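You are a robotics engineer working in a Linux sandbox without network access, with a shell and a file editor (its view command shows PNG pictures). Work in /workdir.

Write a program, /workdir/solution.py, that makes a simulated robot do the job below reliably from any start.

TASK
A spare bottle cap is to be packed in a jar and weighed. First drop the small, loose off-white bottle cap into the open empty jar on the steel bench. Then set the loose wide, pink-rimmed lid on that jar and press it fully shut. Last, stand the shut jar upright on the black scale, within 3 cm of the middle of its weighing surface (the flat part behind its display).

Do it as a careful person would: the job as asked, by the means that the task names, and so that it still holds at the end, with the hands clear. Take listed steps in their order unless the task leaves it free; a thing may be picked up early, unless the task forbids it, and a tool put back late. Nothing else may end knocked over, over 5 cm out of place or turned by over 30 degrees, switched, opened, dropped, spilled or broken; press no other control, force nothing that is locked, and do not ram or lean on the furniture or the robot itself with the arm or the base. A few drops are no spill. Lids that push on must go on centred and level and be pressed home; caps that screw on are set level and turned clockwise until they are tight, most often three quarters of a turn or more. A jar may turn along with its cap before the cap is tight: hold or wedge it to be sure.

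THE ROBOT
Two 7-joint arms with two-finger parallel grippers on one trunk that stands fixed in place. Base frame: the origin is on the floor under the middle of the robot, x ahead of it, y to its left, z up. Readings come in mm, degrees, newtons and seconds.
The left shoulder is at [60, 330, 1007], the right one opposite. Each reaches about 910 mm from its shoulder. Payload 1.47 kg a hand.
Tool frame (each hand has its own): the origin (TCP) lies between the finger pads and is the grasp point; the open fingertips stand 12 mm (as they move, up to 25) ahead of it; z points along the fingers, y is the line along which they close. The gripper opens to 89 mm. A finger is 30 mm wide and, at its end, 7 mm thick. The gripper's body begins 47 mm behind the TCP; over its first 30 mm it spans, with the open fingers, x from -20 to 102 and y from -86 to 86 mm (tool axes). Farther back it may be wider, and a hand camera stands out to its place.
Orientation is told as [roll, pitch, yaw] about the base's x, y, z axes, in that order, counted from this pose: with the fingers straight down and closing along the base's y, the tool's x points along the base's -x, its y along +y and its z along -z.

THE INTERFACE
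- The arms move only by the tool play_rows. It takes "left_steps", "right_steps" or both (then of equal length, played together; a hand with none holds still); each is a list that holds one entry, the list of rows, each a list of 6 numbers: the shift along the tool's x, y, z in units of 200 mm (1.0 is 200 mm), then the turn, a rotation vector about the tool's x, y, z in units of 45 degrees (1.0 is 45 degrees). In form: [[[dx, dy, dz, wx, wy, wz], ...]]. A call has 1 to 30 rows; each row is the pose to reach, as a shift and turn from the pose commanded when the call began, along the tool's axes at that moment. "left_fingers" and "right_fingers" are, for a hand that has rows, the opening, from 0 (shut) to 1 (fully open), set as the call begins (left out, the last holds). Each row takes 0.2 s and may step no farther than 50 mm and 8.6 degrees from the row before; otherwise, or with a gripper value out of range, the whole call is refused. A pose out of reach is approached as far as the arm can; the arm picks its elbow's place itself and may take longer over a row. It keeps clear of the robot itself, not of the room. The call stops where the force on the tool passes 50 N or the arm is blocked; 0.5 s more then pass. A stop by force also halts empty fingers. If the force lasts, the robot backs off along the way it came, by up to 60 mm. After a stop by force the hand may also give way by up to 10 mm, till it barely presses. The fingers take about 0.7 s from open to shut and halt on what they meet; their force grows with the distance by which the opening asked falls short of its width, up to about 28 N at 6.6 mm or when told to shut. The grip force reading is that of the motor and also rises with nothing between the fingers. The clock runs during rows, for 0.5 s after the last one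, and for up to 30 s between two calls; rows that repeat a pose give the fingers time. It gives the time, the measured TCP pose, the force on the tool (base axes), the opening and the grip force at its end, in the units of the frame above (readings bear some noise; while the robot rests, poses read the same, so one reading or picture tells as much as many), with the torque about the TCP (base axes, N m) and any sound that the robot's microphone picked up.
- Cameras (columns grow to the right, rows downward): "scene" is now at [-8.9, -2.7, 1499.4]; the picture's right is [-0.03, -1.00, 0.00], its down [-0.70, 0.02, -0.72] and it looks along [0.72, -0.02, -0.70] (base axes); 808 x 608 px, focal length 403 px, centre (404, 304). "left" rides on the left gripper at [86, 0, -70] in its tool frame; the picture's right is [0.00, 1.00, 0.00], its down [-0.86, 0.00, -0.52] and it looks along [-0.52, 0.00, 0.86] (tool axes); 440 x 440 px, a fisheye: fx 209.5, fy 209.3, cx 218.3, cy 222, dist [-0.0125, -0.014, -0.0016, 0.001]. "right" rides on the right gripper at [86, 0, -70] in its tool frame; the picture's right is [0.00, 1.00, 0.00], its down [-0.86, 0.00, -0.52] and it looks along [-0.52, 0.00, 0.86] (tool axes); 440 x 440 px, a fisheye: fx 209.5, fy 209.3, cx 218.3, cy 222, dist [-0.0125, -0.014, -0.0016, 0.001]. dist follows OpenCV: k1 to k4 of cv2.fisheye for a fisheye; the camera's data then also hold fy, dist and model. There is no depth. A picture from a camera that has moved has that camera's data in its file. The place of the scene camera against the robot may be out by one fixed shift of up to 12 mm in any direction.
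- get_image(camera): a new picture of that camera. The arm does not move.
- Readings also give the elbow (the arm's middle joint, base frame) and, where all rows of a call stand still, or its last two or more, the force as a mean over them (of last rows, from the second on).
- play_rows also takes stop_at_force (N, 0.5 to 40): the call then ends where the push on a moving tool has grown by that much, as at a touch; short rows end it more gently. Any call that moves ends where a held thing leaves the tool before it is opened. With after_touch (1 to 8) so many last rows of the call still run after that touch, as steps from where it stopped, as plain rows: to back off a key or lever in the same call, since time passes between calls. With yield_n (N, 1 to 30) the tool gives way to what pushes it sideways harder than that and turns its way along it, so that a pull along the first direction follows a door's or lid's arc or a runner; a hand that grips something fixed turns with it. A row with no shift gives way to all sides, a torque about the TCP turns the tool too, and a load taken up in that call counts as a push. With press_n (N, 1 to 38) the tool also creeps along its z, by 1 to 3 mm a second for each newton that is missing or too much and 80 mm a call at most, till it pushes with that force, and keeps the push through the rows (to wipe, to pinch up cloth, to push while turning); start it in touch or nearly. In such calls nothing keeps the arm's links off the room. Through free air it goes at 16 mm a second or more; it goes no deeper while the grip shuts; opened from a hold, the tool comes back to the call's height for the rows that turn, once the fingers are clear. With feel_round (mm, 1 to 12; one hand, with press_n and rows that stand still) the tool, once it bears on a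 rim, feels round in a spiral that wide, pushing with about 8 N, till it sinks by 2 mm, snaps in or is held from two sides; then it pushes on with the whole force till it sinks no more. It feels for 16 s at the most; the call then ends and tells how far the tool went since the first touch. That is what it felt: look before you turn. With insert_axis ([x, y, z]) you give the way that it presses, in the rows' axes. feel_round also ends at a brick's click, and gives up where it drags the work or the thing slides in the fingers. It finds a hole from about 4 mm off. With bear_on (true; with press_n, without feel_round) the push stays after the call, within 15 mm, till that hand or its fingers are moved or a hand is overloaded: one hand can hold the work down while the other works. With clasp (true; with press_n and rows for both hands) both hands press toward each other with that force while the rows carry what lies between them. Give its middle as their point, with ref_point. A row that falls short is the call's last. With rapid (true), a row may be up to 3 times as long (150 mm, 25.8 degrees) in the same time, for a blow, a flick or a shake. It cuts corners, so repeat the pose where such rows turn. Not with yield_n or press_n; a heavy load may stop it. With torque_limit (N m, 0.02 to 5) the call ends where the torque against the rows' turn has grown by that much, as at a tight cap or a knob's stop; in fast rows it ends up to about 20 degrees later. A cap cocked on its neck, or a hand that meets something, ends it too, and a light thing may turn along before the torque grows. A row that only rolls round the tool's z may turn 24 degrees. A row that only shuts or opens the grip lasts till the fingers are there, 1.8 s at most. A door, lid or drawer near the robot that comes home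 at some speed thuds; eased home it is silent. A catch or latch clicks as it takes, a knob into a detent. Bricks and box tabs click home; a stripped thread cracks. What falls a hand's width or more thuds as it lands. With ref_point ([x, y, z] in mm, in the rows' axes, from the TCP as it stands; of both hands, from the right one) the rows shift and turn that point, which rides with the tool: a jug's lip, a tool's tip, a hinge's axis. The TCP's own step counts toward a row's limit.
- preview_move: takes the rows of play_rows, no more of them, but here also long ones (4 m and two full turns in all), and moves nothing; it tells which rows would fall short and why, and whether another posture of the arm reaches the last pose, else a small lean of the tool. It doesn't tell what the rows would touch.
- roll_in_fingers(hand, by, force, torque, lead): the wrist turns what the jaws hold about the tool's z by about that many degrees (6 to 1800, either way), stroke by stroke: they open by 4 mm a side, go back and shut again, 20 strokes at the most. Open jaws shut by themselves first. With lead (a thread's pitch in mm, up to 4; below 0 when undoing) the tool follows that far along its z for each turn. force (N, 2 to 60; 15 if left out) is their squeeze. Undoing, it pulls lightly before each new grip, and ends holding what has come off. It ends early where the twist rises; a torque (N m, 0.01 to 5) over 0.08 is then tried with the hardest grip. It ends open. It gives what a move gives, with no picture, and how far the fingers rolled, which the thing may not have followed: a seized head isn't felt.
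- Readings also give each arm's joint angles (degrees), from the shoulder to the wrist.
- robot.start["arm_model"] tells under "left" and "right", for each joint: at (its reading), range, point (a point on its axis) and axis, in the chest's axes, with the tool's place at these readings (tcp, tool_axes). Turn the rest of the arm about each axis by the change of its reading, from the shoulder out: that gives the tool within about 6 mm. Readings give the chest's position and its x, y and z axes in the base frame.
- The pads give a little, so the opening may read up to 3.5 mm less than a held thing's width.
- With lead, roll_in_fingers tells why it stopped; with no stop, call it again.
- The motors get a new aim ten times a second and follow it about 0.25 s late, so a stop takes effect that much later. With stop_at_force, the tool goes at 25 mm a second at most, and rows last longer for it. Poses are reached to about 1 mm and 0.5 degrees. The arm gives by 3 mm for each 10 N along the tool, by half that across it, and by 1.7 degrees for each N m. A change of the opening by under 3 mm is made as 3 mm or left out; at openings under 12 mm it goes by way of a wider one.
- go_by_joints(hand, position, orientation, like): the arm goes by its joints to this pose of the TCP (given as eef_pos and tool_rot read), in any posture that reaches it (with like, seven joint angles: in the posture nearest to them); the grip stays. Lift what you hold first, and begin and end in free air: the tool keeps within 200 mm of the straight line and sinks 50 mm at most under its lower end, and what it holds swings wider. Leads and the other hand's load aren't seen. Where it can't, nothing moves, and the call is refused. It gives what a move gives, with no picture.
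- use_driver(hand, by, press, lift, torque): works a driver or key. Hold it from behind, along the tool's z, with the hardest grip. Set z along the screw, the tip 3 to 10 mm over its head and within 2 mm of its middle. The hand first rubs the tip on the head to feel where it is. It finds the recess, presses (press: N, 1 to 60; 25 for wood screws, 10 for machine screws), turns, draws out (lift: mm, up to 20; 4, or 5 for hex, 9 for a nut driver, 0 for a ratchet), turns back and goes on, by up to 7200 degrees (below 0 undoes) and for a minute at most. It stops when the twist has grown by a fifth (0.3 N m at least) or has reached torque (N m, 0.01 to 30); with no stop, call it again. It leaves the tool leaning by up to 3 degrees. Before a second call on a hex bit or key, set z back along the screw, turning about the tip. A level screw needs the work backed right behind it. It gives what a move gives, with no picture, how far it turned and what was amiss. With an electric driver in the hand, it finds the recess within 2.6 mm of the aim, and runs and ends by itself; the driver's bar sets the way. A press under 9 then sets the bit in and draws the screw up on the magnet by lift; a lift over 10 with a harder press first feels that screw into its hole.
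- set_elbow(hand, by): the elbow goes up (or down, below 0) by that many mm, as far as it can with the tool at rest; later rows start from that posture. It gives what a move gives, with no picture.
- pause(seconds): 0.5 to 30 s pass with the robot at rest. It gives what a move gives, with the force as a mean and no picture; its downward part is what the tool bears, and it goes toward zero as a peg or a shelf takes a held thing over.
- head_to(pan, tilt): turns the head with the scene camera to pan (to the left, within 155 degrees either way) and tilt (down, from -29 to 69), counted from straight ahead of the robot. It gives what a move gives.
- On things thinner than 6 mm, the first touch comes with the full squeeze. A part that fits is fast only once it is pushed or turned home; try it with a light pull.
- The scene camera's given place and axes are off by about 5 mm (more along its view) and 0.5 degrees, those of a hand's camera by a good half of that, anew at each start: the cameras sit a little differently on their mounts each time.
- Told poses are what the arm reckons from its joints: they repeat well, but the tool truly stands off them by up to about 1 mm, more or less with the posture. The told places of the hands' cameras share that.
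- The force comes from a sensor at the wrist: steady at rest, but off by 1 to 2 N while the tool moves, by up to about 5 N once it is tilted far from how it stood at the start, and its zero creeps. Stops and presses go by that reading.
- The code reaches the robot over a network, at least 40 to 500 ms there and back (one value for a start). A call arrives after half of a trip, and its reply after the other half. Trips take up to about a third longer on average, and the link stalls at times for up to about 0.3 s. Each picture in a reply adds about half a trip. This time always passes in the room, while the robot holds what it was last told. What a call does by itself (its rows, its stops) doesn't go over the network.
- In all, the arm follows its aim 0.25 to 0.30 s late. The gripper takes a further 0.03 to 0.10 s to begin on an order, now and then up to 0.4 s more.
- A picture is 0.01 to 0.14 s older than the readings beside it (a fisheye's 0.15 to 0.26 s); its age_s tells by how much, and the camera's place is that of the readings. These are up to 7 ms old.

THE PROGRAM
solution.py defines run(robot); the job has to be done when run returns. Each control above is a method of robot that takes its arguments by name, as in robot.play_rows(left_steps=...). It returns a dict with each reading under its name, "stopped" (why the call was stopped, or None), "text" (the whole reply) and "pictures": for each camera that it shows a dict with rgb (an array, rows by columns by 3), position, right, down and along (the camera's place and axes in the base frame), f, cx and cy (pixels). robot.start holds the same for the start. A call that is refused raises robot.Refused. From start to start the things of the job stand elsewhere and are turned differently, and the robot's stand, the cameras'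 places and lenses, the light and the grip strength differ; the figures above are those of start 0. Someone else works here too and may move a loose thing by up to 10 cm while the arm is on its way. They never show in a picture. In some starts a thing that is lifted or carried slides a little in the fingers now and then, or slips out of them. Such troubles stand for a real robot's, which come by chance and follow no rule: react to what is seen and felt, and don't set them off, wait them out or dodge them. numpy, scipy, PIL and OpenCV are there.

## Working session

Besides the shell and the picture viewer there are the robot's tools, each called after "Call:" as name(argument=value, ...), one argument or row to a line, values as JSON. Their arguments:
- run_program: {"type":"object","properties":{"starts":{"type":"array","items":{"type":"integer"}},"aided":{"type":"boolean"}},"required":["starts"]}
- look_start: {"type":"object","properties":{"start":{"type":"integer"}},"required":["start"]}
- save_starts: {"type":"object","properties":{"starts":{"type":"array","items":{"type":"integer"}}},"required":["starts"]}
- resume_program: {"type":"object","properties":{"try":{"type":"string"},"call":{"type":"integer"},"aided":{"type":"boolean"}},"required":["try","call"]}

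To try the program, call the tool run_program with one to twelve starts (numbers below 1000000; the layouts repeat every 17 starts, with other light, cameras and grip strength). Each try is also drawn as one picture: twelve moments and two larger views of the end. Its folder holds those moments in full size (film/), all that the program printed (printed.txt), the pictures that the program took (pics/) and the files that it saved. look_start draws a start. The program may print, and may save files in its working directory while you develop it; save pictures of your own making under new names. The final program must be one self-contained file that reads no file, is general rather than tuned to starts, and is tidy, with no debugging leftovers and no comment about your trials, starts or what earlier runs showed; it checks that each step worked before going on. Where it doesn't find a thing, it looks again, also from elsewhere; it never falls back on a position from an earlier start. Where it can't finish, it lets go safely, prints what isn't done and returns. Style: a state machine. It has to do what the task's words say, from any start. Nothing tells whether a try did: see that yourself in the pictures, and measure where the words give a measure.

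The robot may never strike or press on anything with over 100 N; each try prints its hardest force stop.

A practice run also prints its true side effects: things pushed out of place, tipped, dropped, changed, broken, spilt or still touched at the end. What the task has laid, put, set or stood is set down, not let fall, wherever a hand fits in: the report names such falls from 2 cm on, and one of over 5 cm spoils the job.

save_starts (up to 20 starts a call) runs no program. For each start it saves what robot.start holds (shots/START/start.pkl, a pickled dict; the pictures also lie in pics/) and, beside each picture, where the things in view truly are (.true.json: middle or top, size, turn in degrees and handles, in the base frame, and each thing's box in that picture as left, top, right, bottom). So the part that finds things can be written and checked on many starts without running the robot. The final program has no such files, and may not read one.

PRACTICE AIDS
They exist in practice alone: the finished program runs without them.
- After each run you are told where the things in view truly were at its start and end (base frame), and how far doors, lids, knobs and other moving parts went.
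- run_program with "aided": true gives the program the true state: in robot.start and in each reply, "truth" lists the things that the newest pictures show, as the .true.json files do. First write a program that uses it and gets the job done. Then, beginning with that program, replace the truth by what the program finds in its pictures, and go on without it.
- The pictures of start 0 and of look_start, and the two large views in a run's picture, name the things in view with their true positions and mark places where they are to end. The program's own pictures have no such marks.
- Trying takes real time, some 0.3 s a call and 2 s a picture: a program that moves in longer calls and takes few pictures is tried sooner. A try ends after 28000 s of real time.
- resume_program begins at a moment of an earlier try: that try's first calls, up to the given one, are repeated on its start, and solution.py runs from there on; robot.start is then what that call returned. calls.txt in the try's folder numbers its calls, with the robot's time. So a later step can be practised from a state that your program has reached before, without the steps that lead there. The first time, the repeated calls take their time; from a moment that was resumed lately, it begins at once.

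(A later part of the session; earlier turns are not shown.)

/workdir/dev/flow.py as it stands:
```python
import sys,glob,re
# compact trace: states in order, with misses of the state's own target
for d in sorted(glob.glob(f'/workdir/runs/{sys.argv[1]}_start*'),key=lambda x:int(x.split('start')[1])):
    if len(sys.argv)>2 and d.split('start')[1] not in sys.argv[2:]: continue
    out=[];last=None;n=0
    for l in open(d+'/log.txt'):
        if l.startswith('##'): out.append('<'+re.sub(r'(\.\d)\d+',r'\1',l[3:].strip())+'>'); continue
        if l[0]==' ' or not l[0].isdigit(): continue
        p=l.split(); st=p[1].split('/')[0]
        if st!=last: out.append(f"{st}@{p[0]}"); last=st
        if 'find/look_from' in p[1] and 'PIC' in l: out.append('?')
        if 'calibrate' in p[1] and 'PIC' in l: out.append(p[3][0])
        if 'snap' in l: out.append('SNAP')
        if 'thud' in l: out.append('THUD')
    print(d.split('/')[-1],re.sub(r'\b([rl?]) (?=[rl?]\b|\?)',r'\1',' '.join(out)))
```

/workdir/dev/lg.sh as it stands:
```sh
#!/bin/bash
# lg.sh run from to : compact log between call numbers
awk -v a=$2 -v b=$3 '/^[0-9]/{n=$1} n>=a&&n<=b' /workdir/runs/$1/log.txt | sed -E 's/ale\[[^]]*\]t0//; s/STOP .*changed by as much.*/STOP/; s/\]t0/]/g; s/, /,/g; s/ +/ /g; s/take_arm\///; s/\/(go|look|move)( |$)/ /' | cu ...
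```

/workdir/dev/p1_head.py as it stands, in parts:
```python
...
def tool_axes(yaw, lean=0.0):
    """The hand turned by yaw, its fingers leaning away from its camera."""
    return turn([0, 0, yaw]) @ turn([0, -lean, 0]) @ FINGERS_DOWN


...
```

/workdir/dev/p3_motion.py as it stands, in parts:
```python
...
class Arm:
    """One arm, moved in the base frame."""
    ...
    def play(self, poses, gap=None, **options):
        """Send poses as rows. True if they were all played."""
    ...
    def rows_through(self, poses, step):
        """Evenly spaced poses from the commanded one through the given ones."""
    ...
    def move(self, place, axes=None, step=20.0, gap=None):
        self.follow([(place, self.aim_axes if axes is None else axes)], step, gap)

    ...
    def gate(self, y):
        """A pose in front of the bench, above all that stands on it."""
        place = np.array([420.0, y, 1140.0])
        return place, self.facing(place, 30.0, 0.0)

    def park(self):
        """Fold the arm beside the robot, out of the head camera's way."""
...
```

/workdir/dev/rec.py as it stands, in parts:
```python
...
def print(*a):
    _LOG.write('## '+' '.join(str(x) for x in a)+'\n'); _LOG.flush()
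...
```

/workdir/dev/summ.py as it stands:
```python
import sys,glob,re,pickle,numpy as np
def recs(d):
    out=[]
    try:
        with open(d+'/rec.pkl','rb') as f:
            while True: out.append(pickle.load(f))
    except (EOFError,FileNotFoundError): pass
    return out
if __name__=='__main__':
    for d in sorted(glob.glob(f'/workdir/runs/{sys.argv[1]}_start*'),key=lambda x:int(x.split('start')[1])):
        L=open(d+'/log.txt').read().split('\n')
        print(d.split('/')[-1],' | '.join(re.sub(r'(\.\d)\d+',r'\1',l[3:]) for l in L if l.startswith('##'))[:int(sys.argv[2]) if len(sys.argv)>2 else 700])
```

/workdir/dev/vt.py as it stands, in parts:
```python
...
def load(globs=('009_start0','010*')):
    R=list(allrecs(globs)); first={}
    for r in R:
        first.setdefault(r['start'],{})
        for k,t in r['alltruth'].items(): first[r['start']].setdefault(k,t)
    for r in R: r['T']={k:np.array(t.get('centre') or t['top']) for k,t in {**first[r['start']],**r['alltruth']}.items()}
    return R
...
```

Call:
run_program(
  starts=[100,101,102,103,104,105,106,107,108,109,110,111],
  aided=true,
)

```text
start 100: the program ran to its end; ended at 194 s after 119 calls; force stops 0; side effects: none; picture: runs/013_start100/film.png
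truly, at the start (base frame, mm): aloe gel cap middle [570.0, -177.0, 889.0], turned 180.0 degrees; used cream jar middle [591.0, 64.0, 905.0], turned 82.0 degrees; kitchen scale pan top [666.0, 223.0, 898.0], turned -90.0 degrees; lid middle [638.0, -287.0, 1081.0], turned -85.0 degrees; aloe gel flip lid middle [570.0, -177.0, 902.0], turned to -0.0 degrees (shut 0.0, open 150.0); kitchen scale tare button middle [562.0, 168.0, 899.0], slid to -0.0 (shut 0.0, open 2.0); mouthwash bottle middle [638.0, -287.0, 986.0], turned -85.0 degrees; lid middle [580.0, -77.0, 885.0], turned 180.0 degrees; shampoo bottle flip lid middle [770.0, -197.0, 1080.0], turned to -0.0 degrees (shut 0.0, open 150.0); kitchen scale middle [648.0, 223.0, 889.0], turned -90.0 degrees
truly, at the end (base frame, mm): used cream jar middle [666.0, 224.0, 923.0], turned 99.0 degrees; kitchen scale pan top [666.0, 223.0, 898.0], turned -90.0 degrees; lid middle [638.0, -287.0, 1081.0], turned -85.0 degrees; mouthwash bottle middle [638.0, -287.0, 986.0], turned -85.0 degrees; kitchen scale tare button middle [562.0, 168.0, 899.0], slid to -0.0 (shut 0.0, open 2.0)
truly, parts that move: aloe gel flip lid turns from 0 (shut) to 150 (open) degrees: -0 at the start, -0 to -0 on the way, -0 at the end; kitchen scale tare button slides from 0 (shut) to 2 (open) mm: -0 at the start, -0 to -0 on the way, -0 at the end; shampoo bottle flip lid turns from 0 (shut) to 150 (open) degrees: -0 at the start, -0 to -0 on the way, -0 at the end; right bench drawer slides from 0 (shut) to 360 (open) mm: 0 at the start, 0 to 0 on the way, 0 at the end; middle bench drawer slides from 0 (shut) to 360 (open) mm: 0 at the start, 0 to 0 on the way, 0 at the end

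start 101: the program ran to its end; ended at 184 s after 112 calls; force stops 0; side effects: none; picture: runs/013_start101/film.png
truly, at the start (base frame, mm): aloe gel cap middle [570.0, -300.0, 889.0], turned 180.0 degrees; used cream jar middle [633.0, -87.0, 905.0], turned 43.0 degrees; kitchen scale pan top [666.0, 100.0, 898.0], turned -90.0 degrees; kitchen scale tare button middle [562.0, 45.0, 899.0], slid to -0.0 (shut 0.0, open 2.0); kitchen scale middle [648.0, 100.0, 889.0], turned -90.0 degrees; lid middle [638.0, -410.0, 1081.0], turned -85.0 degrees; aloe gel flip lid middle [570.0, -300.0, 902.0], turned to -0.0 degrees (shut 0.0, open 150.0); lid middle [580.0, -200.0, 885.0], turned 180.0 degrees; mouthwash bottle middle [638.0, -410.0, 986.0], turned -85.0 degrees
truly, at the end (base frame, mm): aloe gel cap middle [667.0, 100.0, 911.0], turned -80.0 degrees; used cream jar middle [667.0, 99.0, 923.0], turned 55.0 degrees; kitchen scale pan top [666.0, 100.0, 898.0], turned -90.0 degrees; lid middle [638.0, -410.0, 1081.0], turned -85.0 degrees; mouthwash bottle middle [638.0, -410.0, 986.0], turned -85.0 degrees; stacking box middle [678.0, 470.0, 970.0], turned -90.0 degrees
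truly, parts that move: kitchen scale tare button slides from 0 (shut) to 2 (open) mm: -0 at the start, -0 to -0 on the way, -0 at the end; aloe gel flip lid turns from 0 (shut) to 150 (open) degrees: -0 at the start, -0 to 0.1 on the way, -0 at the end; shampoo bottle flip lid turns from 0 (shut) to 150 (open) degrees: -0 at the start, -0 to -0 on the way, -0 at the end; right bench drawer slides from 0 (shut) to 360 (open) mm: 0 at the start, 0 to 0 on the way, 0 at the end; middle bench drawer slides from 0 (shut) to 360 (open) mm: 0 at the start, 0 to 0 on the way, 0 at the end

start 102: the program ran to its end; ended at 184 s after 120 calls; force stops 0; side effects: none; picture: runs/013_start102/film.png
truly, at the start (base frame, mm): aloe gel cap middle [570.0, -252.0, 889.0], turned 180.0 degrees; used cream jar middle [547.0, -4.0, 905.0], turned -95.0 degrees; kitchen scale pan top [666.0, 148.0, 898.0], turned -90.0 degrees; kitchen scale tare button middle [562.0, 93.0, 899.0], slid to -0.0 (shut 0.0, open 2.0); kitchen scale middle [648.0, 148.0, 889.0], turned -90.0 degrees; lid middle [638.0, -362.0, 1081.0], turned -85.0 degrees; aloe gel flip lid middle [570.0, -252.0, 902.0], turned to -0.0 degrees (shut 0.0, open 150.0); lid middle [580.0, -152.0, 885.0], turned 180.0 degrees; mouthwash bottle middle [638.0, -362.0, 986.0], turned -85.0 degrees; shampoo bottle flip lid middle [770.0, -272.0, 1080.0], turned to -0.0 degrees (shut 0.0, open 150.0)
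truly, at the end (base frame, mm): used cream jar middle [667.0, 148.0, 923.0], turned -78.0 degrees; kitchen scale pan top [666.0, 148.0, 898.0], turned -90.0 degrees; lid middle [638.0, -362.0, 1081.0], turned -85.0 degrees; mouthwash bottle middle [638.0, -362.0, 986.0], turned -85.0 degrees; stacking box middle [677.0, 519.0, 970.0], turned -90.0 degrees
truly, parts that move: kitchen scale tare button slides from 0 (shut) to 2 (open) mm: -0 at the start, -0 to -0 on the way, -0 at the end; aloe gel flip lid turns from 0 (shut) to 150 (open) degrees: -0 at the start, -0 to -0 on the way, -0 at the end; shampoo bottle flip lid turns from 0 (shut) to 150 (open) degrees: -0 at the start, -0 to -0 on the way, -0 at the end; right bench drawer slides from 0 (shut) to 360 (open) mm: 0 at the start, 0 to 0 on the way, 0 at the end; middle bench drawer slides from 0 (shut) to 360 (open) mm: 0 at the start, 0 to 0 on the way, 0 at the end

start 103: the program ran to its end; ended at 157 s after 117 calls; force stops 0; side effects: none; picture: runs/013_start103/film.png
truly, at the start (base frame, mm): aloe gel cap middle [570.0, -260.0, 889.0], turned 180.0 degrees; used cream jar middle [585.0, -23.0, 905.0], turned -134.0 degrees; kitchen scale pan top [666.0, 140.0, 898.0], turned -90.0 degrees; lid middle [638.0, -370.0, 1081.0], turned -85.0 degrees; aloe gel flip lid middle [570.0, -260.0, 902.0], turned to -0.0 degrees (shut 0.0, open 150.0); lid middle [580.0, -160.0, 885.0], turned 180.0 degrees; kitchen scale tare button middle [562.0, 85.0, 899.0], slid to -0.0 (shut 0.0, open 2.0); mouthwash bottle middle [638.0, -370.0, 986.0], turned -85.0 degrees; kitchen scale middle [648.0, 140.0, 889.0], turned -90.0 degrees; shampoo bottle flip lid middle [770.0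, -280.0, 1080.0], turned to -0.0 degrees (shut 0.0, open 150.0)
truly, at the end (base frame, mm): used cream jar middle [667.0, 142.0, 923.0], turned -117.0 degrees; kitchen scale pan top [666.0, 140.0, 898.0], turned -90.0 degrees; lid middle [638.0, -370.0, 1081.0], turned -85.0 degrees; mouthwash bottle middle [638.0, -370.0, 986.0], turned -85.0 degrees; stacking box middle [673.0, 515.0, 970.0], turned -92.0 degrees
truly, parts that move: aloe gel flip lid turns from 0 (shut) to 150 (open) degrees: -0 at the start, -0 to -0 on the way, -0 at the end; kitchen scale tare button slides from 0 (shut) to 2 (open) mm: -0 at the start, -0 to -0 on the way, -0 at the end; shampoo bottle flip lid turns from 0 (shut) to 150 (open) degrees: -0 at the start, -0 to -0 on the way, -0 at the end; right bench drawer slides from 0 (shut) to 360 (open) mm: 0 at the start, 0 to 0 on the way, 0 at the end; middle bench drawer slides from 0 (shut) to 360 (open) mm: 0 at the start, 0 to 0 on the way, 0 at the end

start 104: the program ran to its end; ended at 217 s after 139 calls; force stops 0; side effects: none; picture: runs/013_start104/film.png
truly, at the start (base frame, mm): aloe gel cap middle [570.0, -289.0, 889.0], turned 180.0 degrees; used cream jar middle [618.0, -31.0, 905.0], turned -109.0 degrees; kitchen scale pan top [666.0, 111.0, 898.0], turned -90.0 degrees; kitchen scale tare button middle [562.0, 56.0, 899.0], slid to -0.0 (shut 0.0, open 2.0); lid middle [638.0, -399.0, 1081.0], turned -85.0 degrees; aloe gel flip lid middle [570.0, -289.0, 902.0], turned to -0.0 degrees (shut 0.0, open 150.0); lid middle [580.0, -189.0, 885.0], turned 180.0 degrees; kitchen scale middle [648.0, 111.0, 889.0], turned -90.0 degrees; mouthwash bottle middle [638.0, -399.0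, 986.0], turned -85.0 degrees
truly, at the end (base frame, mm): used cream jar middle [666.0, 113.0, 923.0], turned -95.0 degrees; kitchen scale pan top [666.0, 111.0, 898.0], turned -90.0 degrees; lid middle [638.0, -399.0, 1081.0], turned -85.0 degrees; mouthwash bottle middle [638.0, -399.0, 986.0], turned -85.0 degrees; stacking box middle [678.0, 481.0, 970.0], turned -90.0 degrees
truly, parts that move: kitchen scale tare button slides from 0 (shut) to 2 (open) mm: -0 at the start, -0 to -0 on the way, -0 at the end; aloe gel flip lid turns from 0 (shut) to 150 (open) degrees: -0 at the start, -0 to -0 on the way, -0 at the end; shampoo bottle flip lid turns from 0 (shut) to 150 (open) degrees: -0 at the start, -0 to -0 on the way, -0 at the end; right bench drawer slides from 0 (shut) to 360 (open) mm: 0 at the start, 0 to 0 on the way, 0 at the end; middle bench drawer slides from 0 (shut) to 360 (open) mm: 0 at the start, 0 to 0 on the way, 0 at the end

start 105: the program ran to its end; ended at 392 s after 272 calls; force stops 0; side effects: none; picture: runs/013_start105/film.png
truly, at the start (base frame, mm): aloe gel cap middle [620.0, -221.0, 889.0], turned 180.0 degrees; used cream jar middle [631.0, 42.0, 905.0], turned 175.0 degrees; kitchen scale pan top [716.0, 179.0, 898.0], turned -90.0 degrees; lid middle [688.0, -331.0, 1081.0], turned -85.0 degrees; aloe gel flip lid middle [620.0, -221.0, 902.0], turned to -0.0 degrees (shut 0.0, open 150.0); lid middle [630.0, -121.0, 885.0], turned 180.0 degrees
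truly, at the end (base frame, mm): used cream jar middle [629.0, 40.0, 905.0], turned 175.0 degrees; kitchen scale pan top [716.0, 179.0, 898.0], turned -90.0 degrees; lid middle [688.0, -331.0, 1081.0], turned -85.0 degrees; mouthwash bottle middle [688.0, -331.0, 986.0], turned -85.0 degrees
truly, parts that move: aloe gel flip lid turns from 0 (shut) to 150 (open) degrees: -0 at the start, -0 to -0 on the way, -0 at the end; shampoo bottle flip lid turns from 0 (shut) to 150 (open) degrees: -0 at the start, -0 to -0 on the way, -0 at the end; right bench drawer slides from 0 (shut) to 360 (open) mm: 0 at the start, 0 to 0 on the way, 0 at the end; middle bench drawer slides from 0 (shut) to 360 (open) mm: 0 at the start, 0 to 0 on the way, 0 at the end; kitchen scale tare button slides from 0 (shut) to 2 (open) mm: -0 at the start, -0 to -0 on the way, -0 at the end

start 106: the program ran to its end; ended at 151 s after 101 calls; force stops 0; side effects: none; picture: runs/013_start106/film.png
truly, at the start (base frame, mm): aloe gel cap middle [570.0, -299.0, 889.0], turned 180.0 degrees; used cream jar middle [622.0, -97.0, 905.0], turned 53.0 degrees; kitchen scale pan top [666.0, 101.0, 898.0], turned -90.0 degrees; aloe gel flip lid middle [570.0, -299.0, 902.0], turned to -0.0 degrees (shut 0.0, open 150.0); lid middle [580.0, -199.0, 885.0], turned 180.0 degrees; lid middle [638.0, -409.0, 1081.0], turned -85.0 degrees; mouthwash bottle middle [638.0, -409.0, 986.0], turned -85.0 degrees; kitchen scale tare button middle [562.0, 46.0, 899.0], slid to -0.0 (shut 0.0, open 2.0)
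truly, at the end (base frame, mm): aloe gel cap middle [669.0, 102.0, 911.0], turned -80.0 degrees; used cream jar middle [669.0, 103.0, 923.0], turned 66.0 degrees; kitchen scale pan top [666.0, 101.0, 898.0], turned -90.0 degrees; lid middle [638.0, -409.0, 1081.0], turned -85.0 degrees; mouthwash bottle middle [638.0, -409.0, 986.0], turned -85.0 degrees; stacking box middle [678.0, 471.0, 970.0], turned -90.0 degrees
truly, parts that move: aloe gel flip lid turns from 0 (shut) to 150 (open) degrees: -0 at the start, -0 to 0.1 on the way, -0 at the end; kitchen scale tare button slides from 0 (shut) to 2 (open) mm: -0 at the start, -0 to -0 on the way, -0 at the end; shampoo bottle flip lid turns from 0 (shut) to 150 (open) degrees: -0 at the start, -0 to -0 on the way, -0 at the end; right bench drawer slides from 0 (shut) to 360 (open) mm: 0 at the start, 0 to 0 on the way, 0 at the end; middle bench drawer slides from 0 (shut) to 360 (open) mm: 0 at the start, 0 to 0 on the way, 0 at the end

start 107: the program ran to its end; ended at 137 s after 100 calls; force stops 0; side effects: none; picture: runs/013_start107/film.png
truly, at the start (base frame, mm): aloe gel cap middle [570.0, -321.0, 889.0], turned 180.0 degrees; used cream jar middle [616.0, -78.0, 905.0], turned 116.0 degrees; kitchen scale pan top [666.0, 79.0, 898.0], turned -90.0 degrees; kitchen scale tare button middle [562.0, 24.0, 899.0], slid to -0.0 (shut 0.0, open 2.0); lid middle [638.0, -431.0, 1081.0], turned -85.0 degrees; lid middle [580.0, -221.0, 885.0], turned 180.0 degrees; aloe gel flip lid middle [570.0, -321.0, 902.0], turned to -0.0 degrees (shut 0.0, open 150.0); kitchen scale middle [648.0, 79.0, 889.0], turned -90.0 degrees
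truly, at the end (base frame, mm): aloe gel cap middle [668.0, 76.0, 911.0], turned -82.0 degrees; used cream jar middle [668.0, 77.0, 923.0], turned 126.0 degrees; kitchen scale pan top [666.0, 79.0, 898.0], turned -90.0 degrees; lid middle [638.0, -431.0, 1081.0], turned -85.0 degrees; mouthwash bottle middle [638.0, -431.0, 986.0], turned -85.0 degrees; stacking box middle [678.0, 449.0, 970.0], turned -90.0 degrees
truly, parts that move: kitchen scale tare button slides from 0 (shut) to 2 (open) mm: -0 at the start, -0 to -0 on the way, -0 at the end; aloe gel flip lid turns from 0 (shut) to 150 (open) degrees: -0 at the start, -0 to -0 on the way, -0 at the end; shampoo bottle flip lid turns from 0 (shut) to 150 (open) degrees: -0 at the start, -0 to -0 on the way, -0 at the end; right bench drawer slides from 0 (shut) to 360 (open) mm: 0 at the start, 0 to 0 on the way, 0 at the end; middle bench drawer slides from 0 (shut) to 360 (open) mm: 0 at the start, 0 to 0 on the way, 0 at the end

start 108: the program ran to its end; ended at 203 s after 117 calls; force stops 0; side effects: none; picture: runs/013_start108/film.png
truly, at the start (base frame, mm): aloe gel cap middle [620.0, -243.0, 889.0], turned 180.0 degrees; used cream jar middle [591.0, -49.0, 905.0], turned 127.0 degrees; kitchen scale pan top [716.0, 157.0, 898.0], turned -90.0 degrees; aloe gel flip lid middle [620.0, -243.0, 902.0], turned to -0.0 degrees (shut 0.0, open 150.0); lid middle [688.0, -353.0, 1081.0], turned -85.0 degrees; lid middle [630.0, -143.0, 885.0], turned 180.0 degrees; mouthwash bottle middle [688.0, -353.0, 986.0], turned -85.0 degrees
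truly, at the end (base frame, mm): used cream jar middle [718.0, 156.0, 923.0], turned 147.0 degrees; kitchen scale pan top [716.0, 157.0, 898.0], turned -90.0 degrees; lid middle [688.0, -353.0, 1081.0], turned -85.0 degrees; mouthwash bottle middle [688.0, -353.0, 986.0], turned -85.0 degrees
truly, parts that move: aloe gel flip lid turns from 0 (shut) to 150 (open) degrees: -0 at the start, -0 to -0 on the way, -0 at the end; shampoo bottle flip lid turns from 0 (shut) to 150 (open) degrees: -0 at the start, -0 to -0 on the way, -0 at the end; right bench drawer slides from 0 (shut) to 360 (open) mm: 0 at the start, 0 to 0 on the way, 0 at the end; middle bench drawer slides from 0 (shut) to 360 (open) mm: 0 at the start, 0 to 0 on the way, 0 at the end; kitchen scale tare button slides from 0 (shut) to 2 (open) mm: -0 at the start, -0 to -0 on the way, -0 at the end

start 109: the program ran to its end; ended at 362 s after 250 calls; force stops 0; side effects: none; picture: runs/013_start109/film.png
truly, at the start (base frame, mm): aloe gel cap middle [663.0, -160.0, 889.0], turned 180.0 degrees; used cream jar middle [676.0, 37.0, 905.0], turned -80.0 degrees; kitchen scale pan top [759.0, 240.0, 898.0], turned -90.0 degrees; kitchen scale tare button middle [655.0, 185.0, 899.0], slid to -0.0 (shut 0.0, open 2.0)
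truly, at the end (base frame, mm): used cream jar middle [677.0, 36.0, 905.0], turned -80.0 degrees; kitchen scale pan top [759.0, 240.0, 898.0], turned -90.0 degrees; lid middle [731.0, -270.0, 1081.0], turned -85.0 degrees
truly, parts that move: kitchen scale tare button slides from 0 (shut) to 2 (open) mm: -0 at the start, -0 to -0 on the way, -0 at the end; aloe gel flip lid turns from 0 (shut) to 150 (open) degrees: -0 at the start, -0 to -0 on the way, -0 at the end; shampoo bottle flip lid turns from 0 (shut) to 150 (open) degrees: -0 at the start, -0 to -0 on the way, -0 at the end; right bench drawer slides from 0 (shut) to 360 (open) mm: 0 at the start, 0 to 0 on the way, 0 at the end; middle bench drawer slides from 0 (shut) to 360 (open) mm: 0 at the start, 0 to 0 on the way, 0 at the end

start 110: the program ran to its end; ended at 169 s after 108 calls; force stops 0; side effects: none; picture: runs/013_start110/film.png
truly, at the start (base frame, mm): aloe gel cap middle [570.0, -295.0, 889.0], turned 180.0 degrees; used cream jar middle [583.0, -52.0, 905.0], turned 33.0 degrees; kitchen scale pan top [666.0, 105.0, 898.0], turned -90.0 degrees; kitchen scale tare button middle [562.0, 50.0, 899.0], slid to -0.0 (shut 0.0, open 2.0); lid middle [638.0, -405.0, 1081.0], turned -85.0 degrees; aloe gel flip lid middle [570.0, -295.0, 902.0], turned to -0.0 degrees (shut 0.0, open 150.0); lid middle [580.0, -195.0, 885.0], turned 180.0 degrees; kitchen scale middle [648.0, 105.0, 889.0], turned -90.0 degrees; mouthwash bottle middle [638.0, -405.0, 986.0], turned -85.0 degrees
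truly, at the end (base frame, mm): aloe gel cap middle [669.0, 107.0, 911.0], turned -80.0 degrees; used cream jar middle [668.0, 106.0, 923.0], turned 41.0 degrees; kitchen scale pan top [666.0, 105.0, 898.0], turned -90.0 degrees; lid middle [638.0, -405.0, 1081.0], turned -85.0 degrees; mouthwash bottle middle [638.0, -405.0, 986.0], turned -85.0 degrees; stacking box middle [678.0, 475.0, 970.0], turned -90.0 degrees
truly, parts that move: kitchen scale tare button slides from 0 (shut) to 2 (open) mm: -0 at the start, -0 to -0 on the way, -0 at the end; aloe gel flip lid turns from 0 (shut) to 150 (open) degrees: -0 at the start, -0 to -0 on the way, -0 at the end; shampoo bottle flip lid turns from 0 (shut) to 150 (open) degrees: -0 at the start, -0 to -0 on the way, -0 at the end; right bench drawer slides from 0 (shut) to 360 (open) mm: 0 at the start, 0 to 0 on the way, 0 at the end; middle bench drawer slides from 0 (shut) to 360 (open) mm: 0 at the start, 0 to 0 on the way, 0 at the end

start 111: the program ran to its end; ended at 213 s after 141 calls; force stops 0; side effects: none; picture: runs/013_start111/film.png
truly, at the start (base frame, mm): aloe gel cap middle [570.0, -255.0, 889.0], turned 180.0 degrees; used cream jar middle [608.0, -28.0, 905.0], turned 84.0 degrees; kitchen scale pan top [666.0, 145.0, 898.0], turned -90.0 degrees; lid middle [638.0, -365.0, 1081.0], turned -85.0 degrees; aloe gel flip lid middle [570.0, -255.0, 902.0], turned to -0.0 degrees (shut 0.0, open 150.0); lid middle [580.0, -155.0, 885.0], turned 180.0 degrees; kitchen scale tare button middle [562.0, 90.0, 899.0], slid to -0.0 (shut 0.0, open 2.0); mouthwash bottle middle [638.0, -365.0, 986.0], turned -85.0 degrees; kitchen scale middle [648.0, 145.0,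 889.0], turned -90.0 degrees; shampoo bottle flip lid middle [770.0, -275.0, 1080.0], turned to -0.0 degrees (shut 0.0, open 150.0)
truly, at the end (base frame, mm): used cream jar middle [668.0, 144.0, 923.0], turned 101.0 degrees; kitchen scale pan top [666.0, 145.0, 898.0], turned -90.0 degrees; lid middle [638.0, -365.0, 1081.0], turned -85.0 degrees; mouthwash bottle middle [638.0, -365.0, 986.0], turned -85.0 degrees; stacking box middle [675.0, 518.0, 970.0], turned -91.0 degrees
truly, parts that move: aloe gel flip lid turns from 0 (shut) to 150 (open) degrees: -0 at the start, -0 to -0 on the way, -0 at the end; kitchen scale tare button slides from 0 (shut) to 2 (open) mm: -0 at the start, -0 to -0 on the way, -0 at the end; shampoo bottle flip lid turns from 0 (shut) to 150 (open) degrees: -0 at the start, -0 to -0 on the way, -0 at the end; right bench drawer slides from 0 (shut) to 360 (open) mm: 0 at the start, 0 to 0 on the way, 0 at the end; middle bench drawer slides from 0 (shut) to 360 (open) mm: 0 at the start, 0 to 0 on the way, 0 at the end
```

```bash
cd /workdir; python3 dev/flow.py 013 | sed -E 's/<tap [^>]*>/t/g; s/<The shut jar stands on the scale.>/OK/' | cut -c1-520; python3 - <<'E'
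import json,glob
for i in (0,):
    t=json.load(open(f'/workdir/shots/{i}/pics/000_scene.true.json')); t=t if isinstance(t,list) else t['things']
    print([x['name'] for x in t])
import sys; sys.path.insert(0,'dev')
from summ import recs
for st in (103,111,102):
    last=None
    for r in recs(f'runs/013_start{st}'):
        b=r['alltruth'].get('stacking box')
        if b and (b['centre'],b['yaw'])!=last: last=(b['centre'],b['yaw']); print(st,r['n'],r['tag'],b)
E
```

```text
013_start100 survey@1 fetch_cap@5 rrrrrrr drop_cap@28 check_cap@35 fetch_lid@43 seat_lid@54 t press_lid@65 SNAP fetch_jar@77 lllllll set_jar@105 check_jar@112 survey@115 OK <t 193.0 calls 119>
013_start101 survey@1 fetch_cap@5 rrrrrrr? drop_cap@34 check_cap@43 fetch_lid@51 seat_lid@62 t t press_lid@77 SNAP fetch_jar@87 set_jar@98 check_jar@105 survey@108 OK <t 183.3 calls 112>
013_start102 survey@1 fetch_cap@6 rrrrrrr drop_cap@29 check_cap@36 fetch_lid@44 seat_lid@55 t press_lid@66 SNAP fetch_jar@78 lllllll set_jar@106 check_jar@113 survey@116 OK <t 184.1 calls 120>
013_start103 survey@1 fetch_cap@5 rrrrrrr drop_cap@28 check_cap@35 fetch_lid@43 seat_lid@54 t press_lid@65 SNAP fetch_jar@75 lllllll set_jar@103 check_jar@110 survey@113 OK <t 157.3 calls 117>
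013_start104 survey@1 fetch_cap@5 rrrrrrr drop_cap@28 check_cap@35 fetch_lid@43 seat_lid@54 t press_lid@65 SNAP fetch_jar@75 <SET_JAR: the right hand has no room to work there> recover@86 survey@95 fetch_jar@100 lllllll set_jar@125 check_jar@132 survey@135 OK <t 216.4 calls 139>
013_start105 survey@1 fetch_cap@5 rrrrrrr drop_cap@28 check_cap@35 fetch_lid@43 seat_lid@54 t press_lid@63 SNAP fetch_jar@75 lllllll <SET_JAR: the left hand has no room to work there> recover@103 survey@112 fetch_jar@117 <SET_JAR: the left hand has no room to work there> recover@129 survey@138 fetch_jar@143 <SET_JAR: the left hand has no room to work there> recover@155 survey@164 fetch_jar@169 <SET_JAR: the left hand has no room to work there> recover@181 survey@190 fetch_jar@195 <SET_JAR: the left hand has no room
013_start106 survey@1 fetch_cap@6 rrrrrrr drop_cap@29 check_cap@38 fetch_lid@46 seat_lid@57 t press_lid@66 SNAP fetch_jar@76 set_jar@87 check_jar@94 survey@97 OK <t 150.8 calls 101>
013_start107 survey@1 fetch_cap@5 rrrrrrr drop_cap@28 check_cap@35 fetch_lid@43 seat_lid@54 t press_lid@65 SNAP fetch_jar@75 set_jar@86 check_jar@93 survey@96 OK <t 136.5 calls 100>
013_start108 survey@1 fetch_cap@5 rrrrrrr drop_cap@28 check_cap@35 fetch_lid@43 seat_lid@54 t press_lid@65 SNAP fetch_jar@75 lllllll set_jar@103 check_jar@110 survey@113 OK <t 201.9 calls 117>
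013_start109 survey@1 fetch_cap@5 rrrrrrr drop_cap@28 check_cap@35 ? ? ? <CHECK_CAP: the jar does not stay in one place> recover@55 survey@58 check_cap@63 lllll? ? ? <CHECK_CAP: the jar was not found near its last place> recover@83 survey@86 check_cap@91 ? ? ? <CHECK_CAP: the cap was not felt in the jar> recover@117 survey@120 check_cap@125 ? ? ? ? ? <CHECK_CAP: the jar does not stay in one place> recover@150 survey@153 check_cap@158 ? ? ? ? <CHECK_CAP: the jar does not stay in one place> recover@181 survey@184 che
013_start110 survey@1 fetch_cap@5 rrrrrrr drop_cap@28 check_cap@35 ? fetch_lid@49 seat_lid@60 t press_lid@71 SNAP fetch_jar@83 set_jar@94 check_jar@101 survey@104 OK <t 168.1 calls 108>
013_start111 survey@1 fetch_cap@5 rrrrrrr drop_cap@28 check_cap@35 fetch_lid@43 seat_lid@54 t t t t t t press_lid@89 SNAP fetch_jar@99 lllllll set_jar@127 check_jar@134 survey@137 OK <t 212.2 calls 141>
['aloe gel cap', 'used cream jar', 'kitchen scale pan', 'lid', 'aloe gel flip lid', 'mouthwash bottle', 'lid', 'kitchen scale tare button', 'shampoo bottle flip lid', 'kitchen scale', 'shampoo bottle']
103 4 survey/overviews {'name': 'stacking box', 'centre': [678.0, 510.0, 970.0], 'size': [400.0, 300.0, 180.0], 'yaw': -90.0, 'tilt': 0, 'foot_top_z': [880.0, 1060.0]}
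103 117 survey/overviews {'name': 'stacking box', 'centre': [673.0, 515.0, 970.0], 'size': [400.0, 300.0, 180.0], 'yaw': -92.0, 'tilt': 0, 'foot_top_z': [880.0, 1060.0]}
111 4 survey/overviews {'name': 'stacking box', 'centre': [678.0, 515.0, 970.0], 'size': [400.0, 300.0, 180.0], 'yaw': -90.0, 'tilt': 0, 'foot_top_z': [880.0, 1060.0]}
111 141 survey/overviews {'name': 'stacking box', 'centre': [675.0, 518.0, 970.0], 'size': [400.0, 300.0, 180.0], 'yaw': -91.0, 'tilt': 0, 'foot_top_z': [880.0, 1060.0]}
102 5 survey/overviews {'name': 'stacking box', 'centre': [678.0, 518.0, 970.0], 'size': [400.0, 300.0, 180.0], 'yaw': -90.0, 'tilt': 0, 'foot_top_z': [880.0, 1060.0]}
102 120 survey/overviews {'name': 'stacking box', 'centre': [677.0, 519.0, 970.0], 'size': [400.0, 300.0, 180.0], 'yaw': -90.0, 'tilt': 0, 'foot_top_z': [880.0, 1060.0]}
```

```bash
cd /workdir; python3 - <<'E'
import sys; sys.path.insert(0,'dev')
from summ import recs
for r in recs('runs/013_start103'):
    if r['cam']=='left':
        d=r['read']; print(r['n'],r['tag'][:40],d['left_eef_pos'],d['left_tool_rot'],'E',d['left_elbow'],[round(x) for x in d['left_joint angles']])
E
dev/lg.sh 013_start103 75 117 150 | grep -E "^[0-9]+ " | grep -v PIC | sed -E 's/ t[0-9.]+ / /'
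```

```text
80 fetch_jar/take_arm/calibrate/look_from/l [560.4, -17.2, 1038.0] [0.2, 0.1, -13.8] E [232.0, 249.0, 1235.9] [19, 30, 25, 67, -12, 86, -152]
81 fetch_jar/take_arm/calibrate/find/look [560.4, -17.2, 1038.0] [0.2, 0.1, -13.8] E [232.0, 249.0, 1235.9] [19, 30, 25, 67, -12, 86, -152]
83 fetch_jar/take_arm/calibrate/look_from/l [605.1, 48.6, 993.1] [0.1, 0.2, -13.8] E [242.0, 273.0, 1235.0] [11, 30, 23, 74, -12, 78, -160]
85 fetch_jar/take_arm/calibrate/look_from/l [589.2, -20.0, 963.5] [0.2, 0.0, -13.7] E [254.0, 243.8, 1216.0] [18, 36, 24, 70, -14, 77, -153]
87 fetch_jar/take_arm/calibrate/look_from/l [589.1, -19.6, 974.7] [0.2, 0.0, 51.6] E [244.9, 231.9, 1218.9] [25, 35, 14, 68, -8, 78, -91]
89 fetch_jar/take_arm/calibrate/look_from/l [587.6, -82.0, 1004.0] [-0.1, -5.7, 26.6] E [254.1, 192.2, 1185.0] [32, 43, 16, 50, -16, 86, -109]
91 fetch_jar/take_arm/calibrate/look_from/l [561.6, -12.4, 1035.7] [0.0, -0.2, -13.4] E [230.0, 254.1, 1239.0] [17, 29, 26, 69, -12, 84, -152]
93 fetch_jar/look_from/look [550.9, 136.8, 1039.9] [0.1, -0.3, 2.0] E [158.1, 307.0, 1286.9] [2, 10, 21, 94, -4, 77, -154]
95 fetch_jar/take_jar/hover_over/find/look [585.9, -23.3, 1007.7] [0.0, 0.2, -16.0] E [254.0, 241.1, 1214.0] [19, 36, 26, 62, -15, 84, -155]
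97 fetch_jar/take_jar/hover_over/find/look [584.8, -22.8, 960.0] [0.0, 0.2, -15.9] E [255.0, 247.1, 1216.0] [17, 36, 26, 71, -15, 76, -154]
102 fetch_jar/take_jar/lift/look [585.3, -23.5, 934.8] [0.1, -0.3, -16.0] E [256.1, 248.2, 1214.9] [16, 36, 26, 75, -16, 72, -154]
104 set_jar/look [642.2, 141.2, 955.7] [0.0, 0.0, 0.6] E [248.9, 303.1, 1235.9] [2, 30, 21, 80, -11, 72, -155]
107 set_jar/set_down [667.5, 141.1, 943.6] [0.0, 0.0, 0.6] E [272.2, 297.9, 1213.9] [4, 36, 20, 72, -12, 74, -156]
111 check_jar/look_from/look [606.4, 138.3, 1029.7] [-0.1, -0.1, 3.0] E [213.0, 305.8, 1261.1] [1, 22, 23, 80, -9, 80, -152]
112 check_jar/find/look [606.4, 138.3, 1029.7] [-0.1, -0.1, 3.0] E [213.0, 305.8, 1261.1] [1, 22, 23, 80, -9, 80, -152]
75 fetch_jar/enter/leave r [420.2,-23.3,1140.4] [-0.2,0.1,10.7] F[-0.2,0.1,-0.3] g0.0 
76 fetch_jar/enter/leave/park r [329.7,-400.4,1200.5] [-0.1,-0.1,-40.0] F[0.0,0.1,-0.2] g0.0 
77 fetch_jar/enter/leave/park r [329.9,-400.0,1200.6] [-0.1,-0.2,-39.9] F[0.1,0.1,-0.3] g0.0 
78 fetch_jar/enter l [418.9,-23.7,1139.4] [0.1,0.0,-14.4] F[0.0,-0.1,-0.1] g88.8 
79 fetch_jar/calibrate/look_from l [560.4,-17.2,1038.0] [0.2,0.1,-13.8] F[-0.1,-0.7,0.2] g88.8 
82 fetch_jar/calibrate/look_from l [605.1,48.6,993.1] [0.1,0.2,-13.8] F[-0.4,0.1,-0.1] g88.8 
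84 fetch_jar/calibrate/look_from l [589.2,-20.0,963.5] [0.2,0.0,-13.7] F[-0.1,0.3,-0.2] g88.8 
86 fetch_jar/calibrate/look_from l [589.1,-19.6,974.7] [0.2,0.0,51.6] F[-0.1,0.1,-0.2] g88.8 
88 fetch_jar/calibrate/look_from l [587.6,-82.0,1004.0] [-0.1,-5.7,26.6] F[-0.2,0.3,-0.2] g88.8 
90 fetch_jar/calibrate/look_from l [561.6,-12.4,1035.7] [0.0,-0.2,-13.4] F[0.1,0.4,0.0] g88.8 
92 fetch_jar/look_from l [550.9,136.8,1039.9] [0.1,-0.3,2.0] F[0.2,0.3,0.1] g88.8 
94 fetch_jar/take_jar/hover_over l [585.9,-23.3,1007.7] [0.0,0.2,-16.0] F[0.0,0.3,0.2] g88.8 
96 fetch_jar/take_jar/hover_over l [584.8,-22.8,960.0] [0.0,0.2,-15.9] F[0.1,0.0,0.0] g88.8 
98 fetch_jar/take_jar/descend l [584.8,-22.8,960.0] [0.0,0.2,-16.0] F[0.0,0.2,0.0] g88.8 
99 fetch_jar/take_jar/descend/lower l [585.1,-23.4,924.6] [0.0,0.2,-16.0] F[-0.1,0.0,0.3] g88.8 
100 fetch_jar/take_jar/lift/grip/set_gap l [585.4,-23.2,925.5] [0.1,-0.3,-16.0] F[0.4,-0.2,0.0] g71.2 
101 fetch_jar/take_jar/lift/rise l [585.3,-23.5,934.8] [0.1,-0.3,-16.0] F[0.3,0.1,-0.3] g71.2 
103 set_jar/carry l [642.2,141.2,955.7] [0.0,0.0,0.6] F[0.2,0.2,-0.4] g71.2 
105 set_jar/carry l [667.3,141.8,955.6] [0.0,0.1,0.6] F[0.0,0.2,-0.4] g71.2 
106 set_jar/set_down/lower l [667.5,141.1,943.6] [0.0,0.0,0.6] F[0.1,0.3,0.6] g71.2 STOP
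108 set_jar/set_down/set_gap l [666.5,141.3,943.6] [0.0,0.0,0.6] F[0.3,0.4,0.1] g88.8 
109 set_jar/set_down/rise l [666.7,141.3,982.8] [0.0,0.0,0.6] F[-0.2,0.7,0.0] g88.8 
110 check_jar/look_from l [606.4,138.3,1029.7] [-0.1,-0.1,3.0] F[0.1,0.2,-0.1] g88.8 
113 survey/overviews/leave l [420.3,137.7,1140.4] [0.0,0.2,2.0] F[0.3,0.5,-0.2] g88.8 
114 survey/overviews/leave/park l [328.8,400.0,1199.8] [0.1,0.0,40.2] F[0.2,0.4,0.3] g88.8 
115 survey/overviews/leave/park l [330.4,399.9,1200.0] [0.2,0.0,40.2] F[0.1,0.2,0.1] g88.8 
116 survey/overviews r [330.1,-399.9,1200.2] [-0.1,-0.2,-39.9] F[0.2,0.0,-0.4] g0.0 
```

```bash
cd /workdir; python3 - <<'E'
import sys; sys.path.insert(0,'dev')
from summ import recs
for st in (103,111,102):
    print(st,[(r['n'],r['truth']['stacking box']['centre'][:2]) for r in recs(f'runs/013_start{st}') if 'stacking box' in r['truth']])
E
head -4 runs/013_start103/log.txt | cut -c1-140; tail -8 runs/013_start103/log.txt | cut -c1-140; ls runs/013_start103 runs/013_start103/film; head -c 1500 runs/013_start103/calls.txt
```

```text
103 [(4, [678.0, 510.0]), (7, [678.0, 510.0]), (8, [678.0, 510.0]), (10, [678.0, 510.0]), (14, [678.0, 510.0]), (18, [678.0, 510.0]), (20, [678.0, 510.0]), (22, [678.0, 510.0]), (27, [678.0, 510.0]), (50, [678.0, 510.0]), (53, [678.0, 510.0]), (93, [678.0, 510.0]), (104, [678.0, 510.0]), (107, [678.0, 510.0]), (111, [678.0, 510.0]), (112, [678.0, 510.0]), (117, [673.0, 515.0])]
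111 [(4, [678.0, 515.0]), (7, [678.0, 515.0]), (8, [678.0, 515.0]), (10, [678.0, 515.0]), (18, [678.0, 515.0]), (20, [678.0, 515.0]), (22, [678.0, 515.0]), (27, [678.0, 515.0]), (117, [678.0, 515.0]), (128, [678.0, 515.0]), (131, [678.0, 515.0]), (135, [678.0, 515.0]), (136, [678.0, 515.0]), (141, [675.0, 518.0])]
102 [(5, [678.0, 518.0]), (8, [678.0, 518.0]), (9, [678.0, 518.0]), (11, [678.0, 518.0]), (19, [678.0, 518.0]), (21, [678.0, 518.0]), (23, [678.0, 518.0]), (28, [678.0, 518.0]), (30, [678.0, 518.0]), (32, [678.0, 518.0]), (37, [678.0, 518.0]), (39, [678.0, 518.0]), (58, [678.0, 518.0]), (63, [678.0, 518.0]), (67, [678.0, 518.0]), (69, [678.0, 518.0]), (96, [678.0, 518.0]), (107, [678.0, 518.0]), (110, [678.0, 518.0]), (114, [678.0, 518.0]), (115, [678.0, 518.0]), (120, [677.0, 519.0])]
1 survey/overviews/leave/park t2.3 r [329.6, -399.9, 1199.5] [0.2, 0.0, -40.1] F[-0.1, -0.1, 0.2] g88.8  
2 survey/overviews/leave/park t4.2 l [329.7, 399.8, 1199.3] [-0.1, 0.3, 40.1] F[0.0, 0.1, 0.2] g88.8  
3 survey/overviews t5.4 r [329.8, -400.0, 1199.6] [0.2, -0.1, -40.1] F[-0.2, 0.1, 0.2] g88.8  
4 survey/overviews PIC scene cap[570, -260, 889]t0 jar[585, -23, 905]t0
113 survey/overviews/leave/go t152.8 l [420.3, 137.7, 1140.4] [0.0, 0.2, 2.0] F[0.3, 0.5, -0.2] g88.8  
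114 survey/overviews/leave/park/move t155.2 l [328.8, 400.0, 1199.8] [0.1, 0.0, 40.2] F[0.2, 0.4, 0.3] g88.8  
115 survey/overviews/leave/park t156.2 l [330.4, 399.9, 1200.0] [0.2, 0.0, 40.2] F[0.1, 0.2, 0.1] g88.8  
116 survey/overviews t157.3 r [330.1, -399.9, 1200.2] [-0.1, -0.2, -39.9] F[0.2, 0.0, -0.4] g0.0  
117 survey/overviews PIC scene jar[667, 142, 923]t0
   saw lid[669.6 144.6]h61.7~ scale[653.2 142.4] missed [] l0.74
## The shut jar stands on the scale.
## t 157.3 calls 117
runs/013_start103:
calls.txt
film
film.png
log.txt
pics
printed.txt
rec.pkl
solution.py

runs/013_start103/film:
00_0s.png
01_5s.png
02_24s.png
03_36s.png
04_55s.png
05_66s.png
06_84s.png
07_97s.png
08_115s.png
09_128s.png
10_153s.png
11_157s.png
1 2.3 s go_by_joints
2 4.2 s go_by_joints
3 5.4 s head_to
4 5.5 s get_image
5 13.3 s play_rows
6 16.8 s play_rows
7 16.9 s get_image
8 17.1 s get_image
9 18.8 s play_rows
10 18.9 s get_image
11 20.8 s play_rows
12 20.9 s get_image
13 24.3 s play_rows
14 24.4 s get_image
15 26.7 s play_rows
16 26.8 s get_image
17 29.2 s play_rows
18 29.3 s get_image
19 32.5 s play_rows
20 32.6 s get_image
21 34.0 s play_rows
22 34.1 s get_image
23 35.6 s play_rows
24 37.6 s play_rows
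25 38.8 s play_rows
26 39.8 s play_rows
27 39.9 s get_image
28 43.6 s play_rows
29 43.7 s get_image
30 45.4 s play_rows
31 45.5 s get_image
32 48.5 s play_rows
33 49.5 s play_rows
34 50.7 s play_rows
35 52.1 s play_rows
36 52.2 s get_image
37 53.9 s play_rows
38 54.0 s get_image
39 55.4 s play_rows
40 56.2 s play_rows
41 60.4 s play_rows
42 61.8 s play_rows
43 63.8 s play_rows
44 63.9 s get_image
45 65.2 s play_rows
46 65.3 s get_image
47 66.4 s play_rows
48 69.8 s play_rows
49 70.8 s play_rows
50 70.9 s get_image
51 72.8 s play_rows
52 73.8 s play_rows
53 73.9 s get_image
54 75.9 s play_rows
55 76.0 s get_image
56 77.9 s play_rows
57 78.0 s get_image
58 79.1 s play_rows
59 80.1 s play_rows
60 81.1 s play_rows
61 83.5 s play_rows
62 83.6 s get_image
63 84.7 s play_rows
64 85.9 s play_rows
65 87.1 s play_rows
66 87.2 s get_image
67 88.6 s play_rows
68 88.7 s get_image
69 89.9 s play_rows
70 91.3 s play_rows
71 92.3 s play_rows
72 96.6 s play_rows
73 97.6 s play_rows
74 98.8 s play_rows
75 102.2 s play_rows
76 105.0
```

```bash
cd /workdir; cat > /tmp/dbg.py <<'E'

def run(robot):
    arm=Arm(robot,'left')
    def box(tag):
        rep=robot.get_image(camera='scene')
        b=[t for t in rep['truth'] if t['name']=='stacking box']
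        r=robot.pause(seconds=0.5)
        print(tag,arm.place,'E',r['left_elbow'],[round(x) for x in r['left_joint angles']],b and (b[0]['centre'],b[0]['yaw']))
    box('start')
    g=arm.gate(138.)
    arm.move(*g); box('gate')
    rows=arm.rows_through([(np.array([330.,400.,1200.]),tool_axes(40.))],40.)
    for i in range(0,len(rows),2):
        arm.play(rows[i:i+2]); box(i)
    arm.park(); box('park')
E
cat dev/p1_head.py dev/p2_vision.py dev/p3_motion.py /tmp/dbg.py > solution.py
```

```text
(no output)
```

Call:
resume_program(
  try="013_start103",
  call=110,
  aided=true,
)

```text
start 103: the program ran to its end; ended at 166 s after 20 calls; force stops 0; side effects: none; picture: runs/014_start103/film.png
truly, at the start (base frame, mm): aloe gel cap middle [570.0, -260.0, 889.0], turned 180.0 degrees; used cream jar middle [585.0, -23.0, 905.0], turned -134.0 degrees; kitchen scale pan top [666.0, 140.0, 898.0], turned -90.0 degrees; lid middle [638.0, -370.0, 1081.0], turned -85.0 degrees; aloe gel flip lid middle [570.0, -260.0, 902.0], turned to -0.0 degrees (shut 0.0, open 150.0); lid middle [580.0, -160.0, 885.0], turned 180.0 degrees; kitchen scale tare button middle [562.0, 85.0, 899.0], slid to -0.0 (shut 0.0, open 2.0); mouthwash bottle middle [638.0, -370.0, 986.0], turned -85.0 degrees; kitchen scale middle [648.0, 140.0, 889.0], turned -90.0 degrees; shampoo bottle flip lid middle [770.0, -280.0, 1080.0], turned to -0.0 degrees (shut 0.0, open 150.0)
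truly, at the end (base frame, mm): aloe gel cap middle [669.0, 143.0, 911.0], turned -68.0 degrees; used cream jar middle [667.0, 142.0, 923.0], turned -117.0 degrees; kitchen scale pan top [666.0, 140.0, 898.0], turned -90.0 degrees; lid middle [638.0, -370.0, 1081.0], turned -85.0 degrees; mouthwash bottle middle [638.0, -370.0, 986.0], turned -85.0 degrees; stacking box middle [678.0, 510.0, 970.0], turned -90.0 degrees
truly, parts that move: aloe gel flip lid turns from 0 (shut) to 150 (open) degrees: -0 at the start, -0 to -0 on the way, -0 at the end; kitchen scale tare button slides from 0 (shut) to 2 (open) mm: -0 at the start, -0 to -0 on the way, -0 at the end; shampoo bottle flip lid turns from 0 (shut) to 150 (open) degrees: -0 at the start, -0 to -0 on the way, -0 at the end; right bench drawer slides from 0 (shut) to 360 (open) mm: 0 at the start, 0 to 0 on the way, 0 at the end; middle bench drawer slides from 0 (shut) to 360 (open) mm: 0 at the start, 0 to 0 on the way, 0 at the end
start [ 606.4  138.4 1029.7] E [214.1, 306.1, 1261.0] [1, 22, 23, 80, -9, 80, -152] ([678.0, 510.0, 970.0], -90.0)
gate [ 420.6  138.6 1140.4] E [40.9, 309.1, 1302.9] [0, -13, 24, 101, 5, 91, -155] []
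0 [ 398.1  204.  1155.2] E [2.1, 311.0, 1298.1] [-3, -21, 17, 106, 6, 95, -155] []
2 [ 375.   269.3 1170.4] E [-26.9, 310.9, 1291.0] [-6, -27, 11, 108, 5, 98, -154] ([678.0, 510.0, 970.0], -90.0)
4 [ 352.5  334.8 1185.7] E [-41.1, 304.0, 1285.9] [-11, -30, 6, 108, 3, 102, -154] ([678.0, 510.0, 970.0], -90.0)
6 [ 330.7  399.2 1200.8] E [-44.2, 304.0, 1284.9] [-14, -31, 0, 106, 0, 105, -155] ([678.0, 510.0, 970.0], -90.0)
park [ 329.5  399.6 1199.9] E [-47.2, 312.9, 1284.0] [-10, -32, -2, 107, -1, 105, -152] ([678.0, 510.0, 970.0], -90.0)
```

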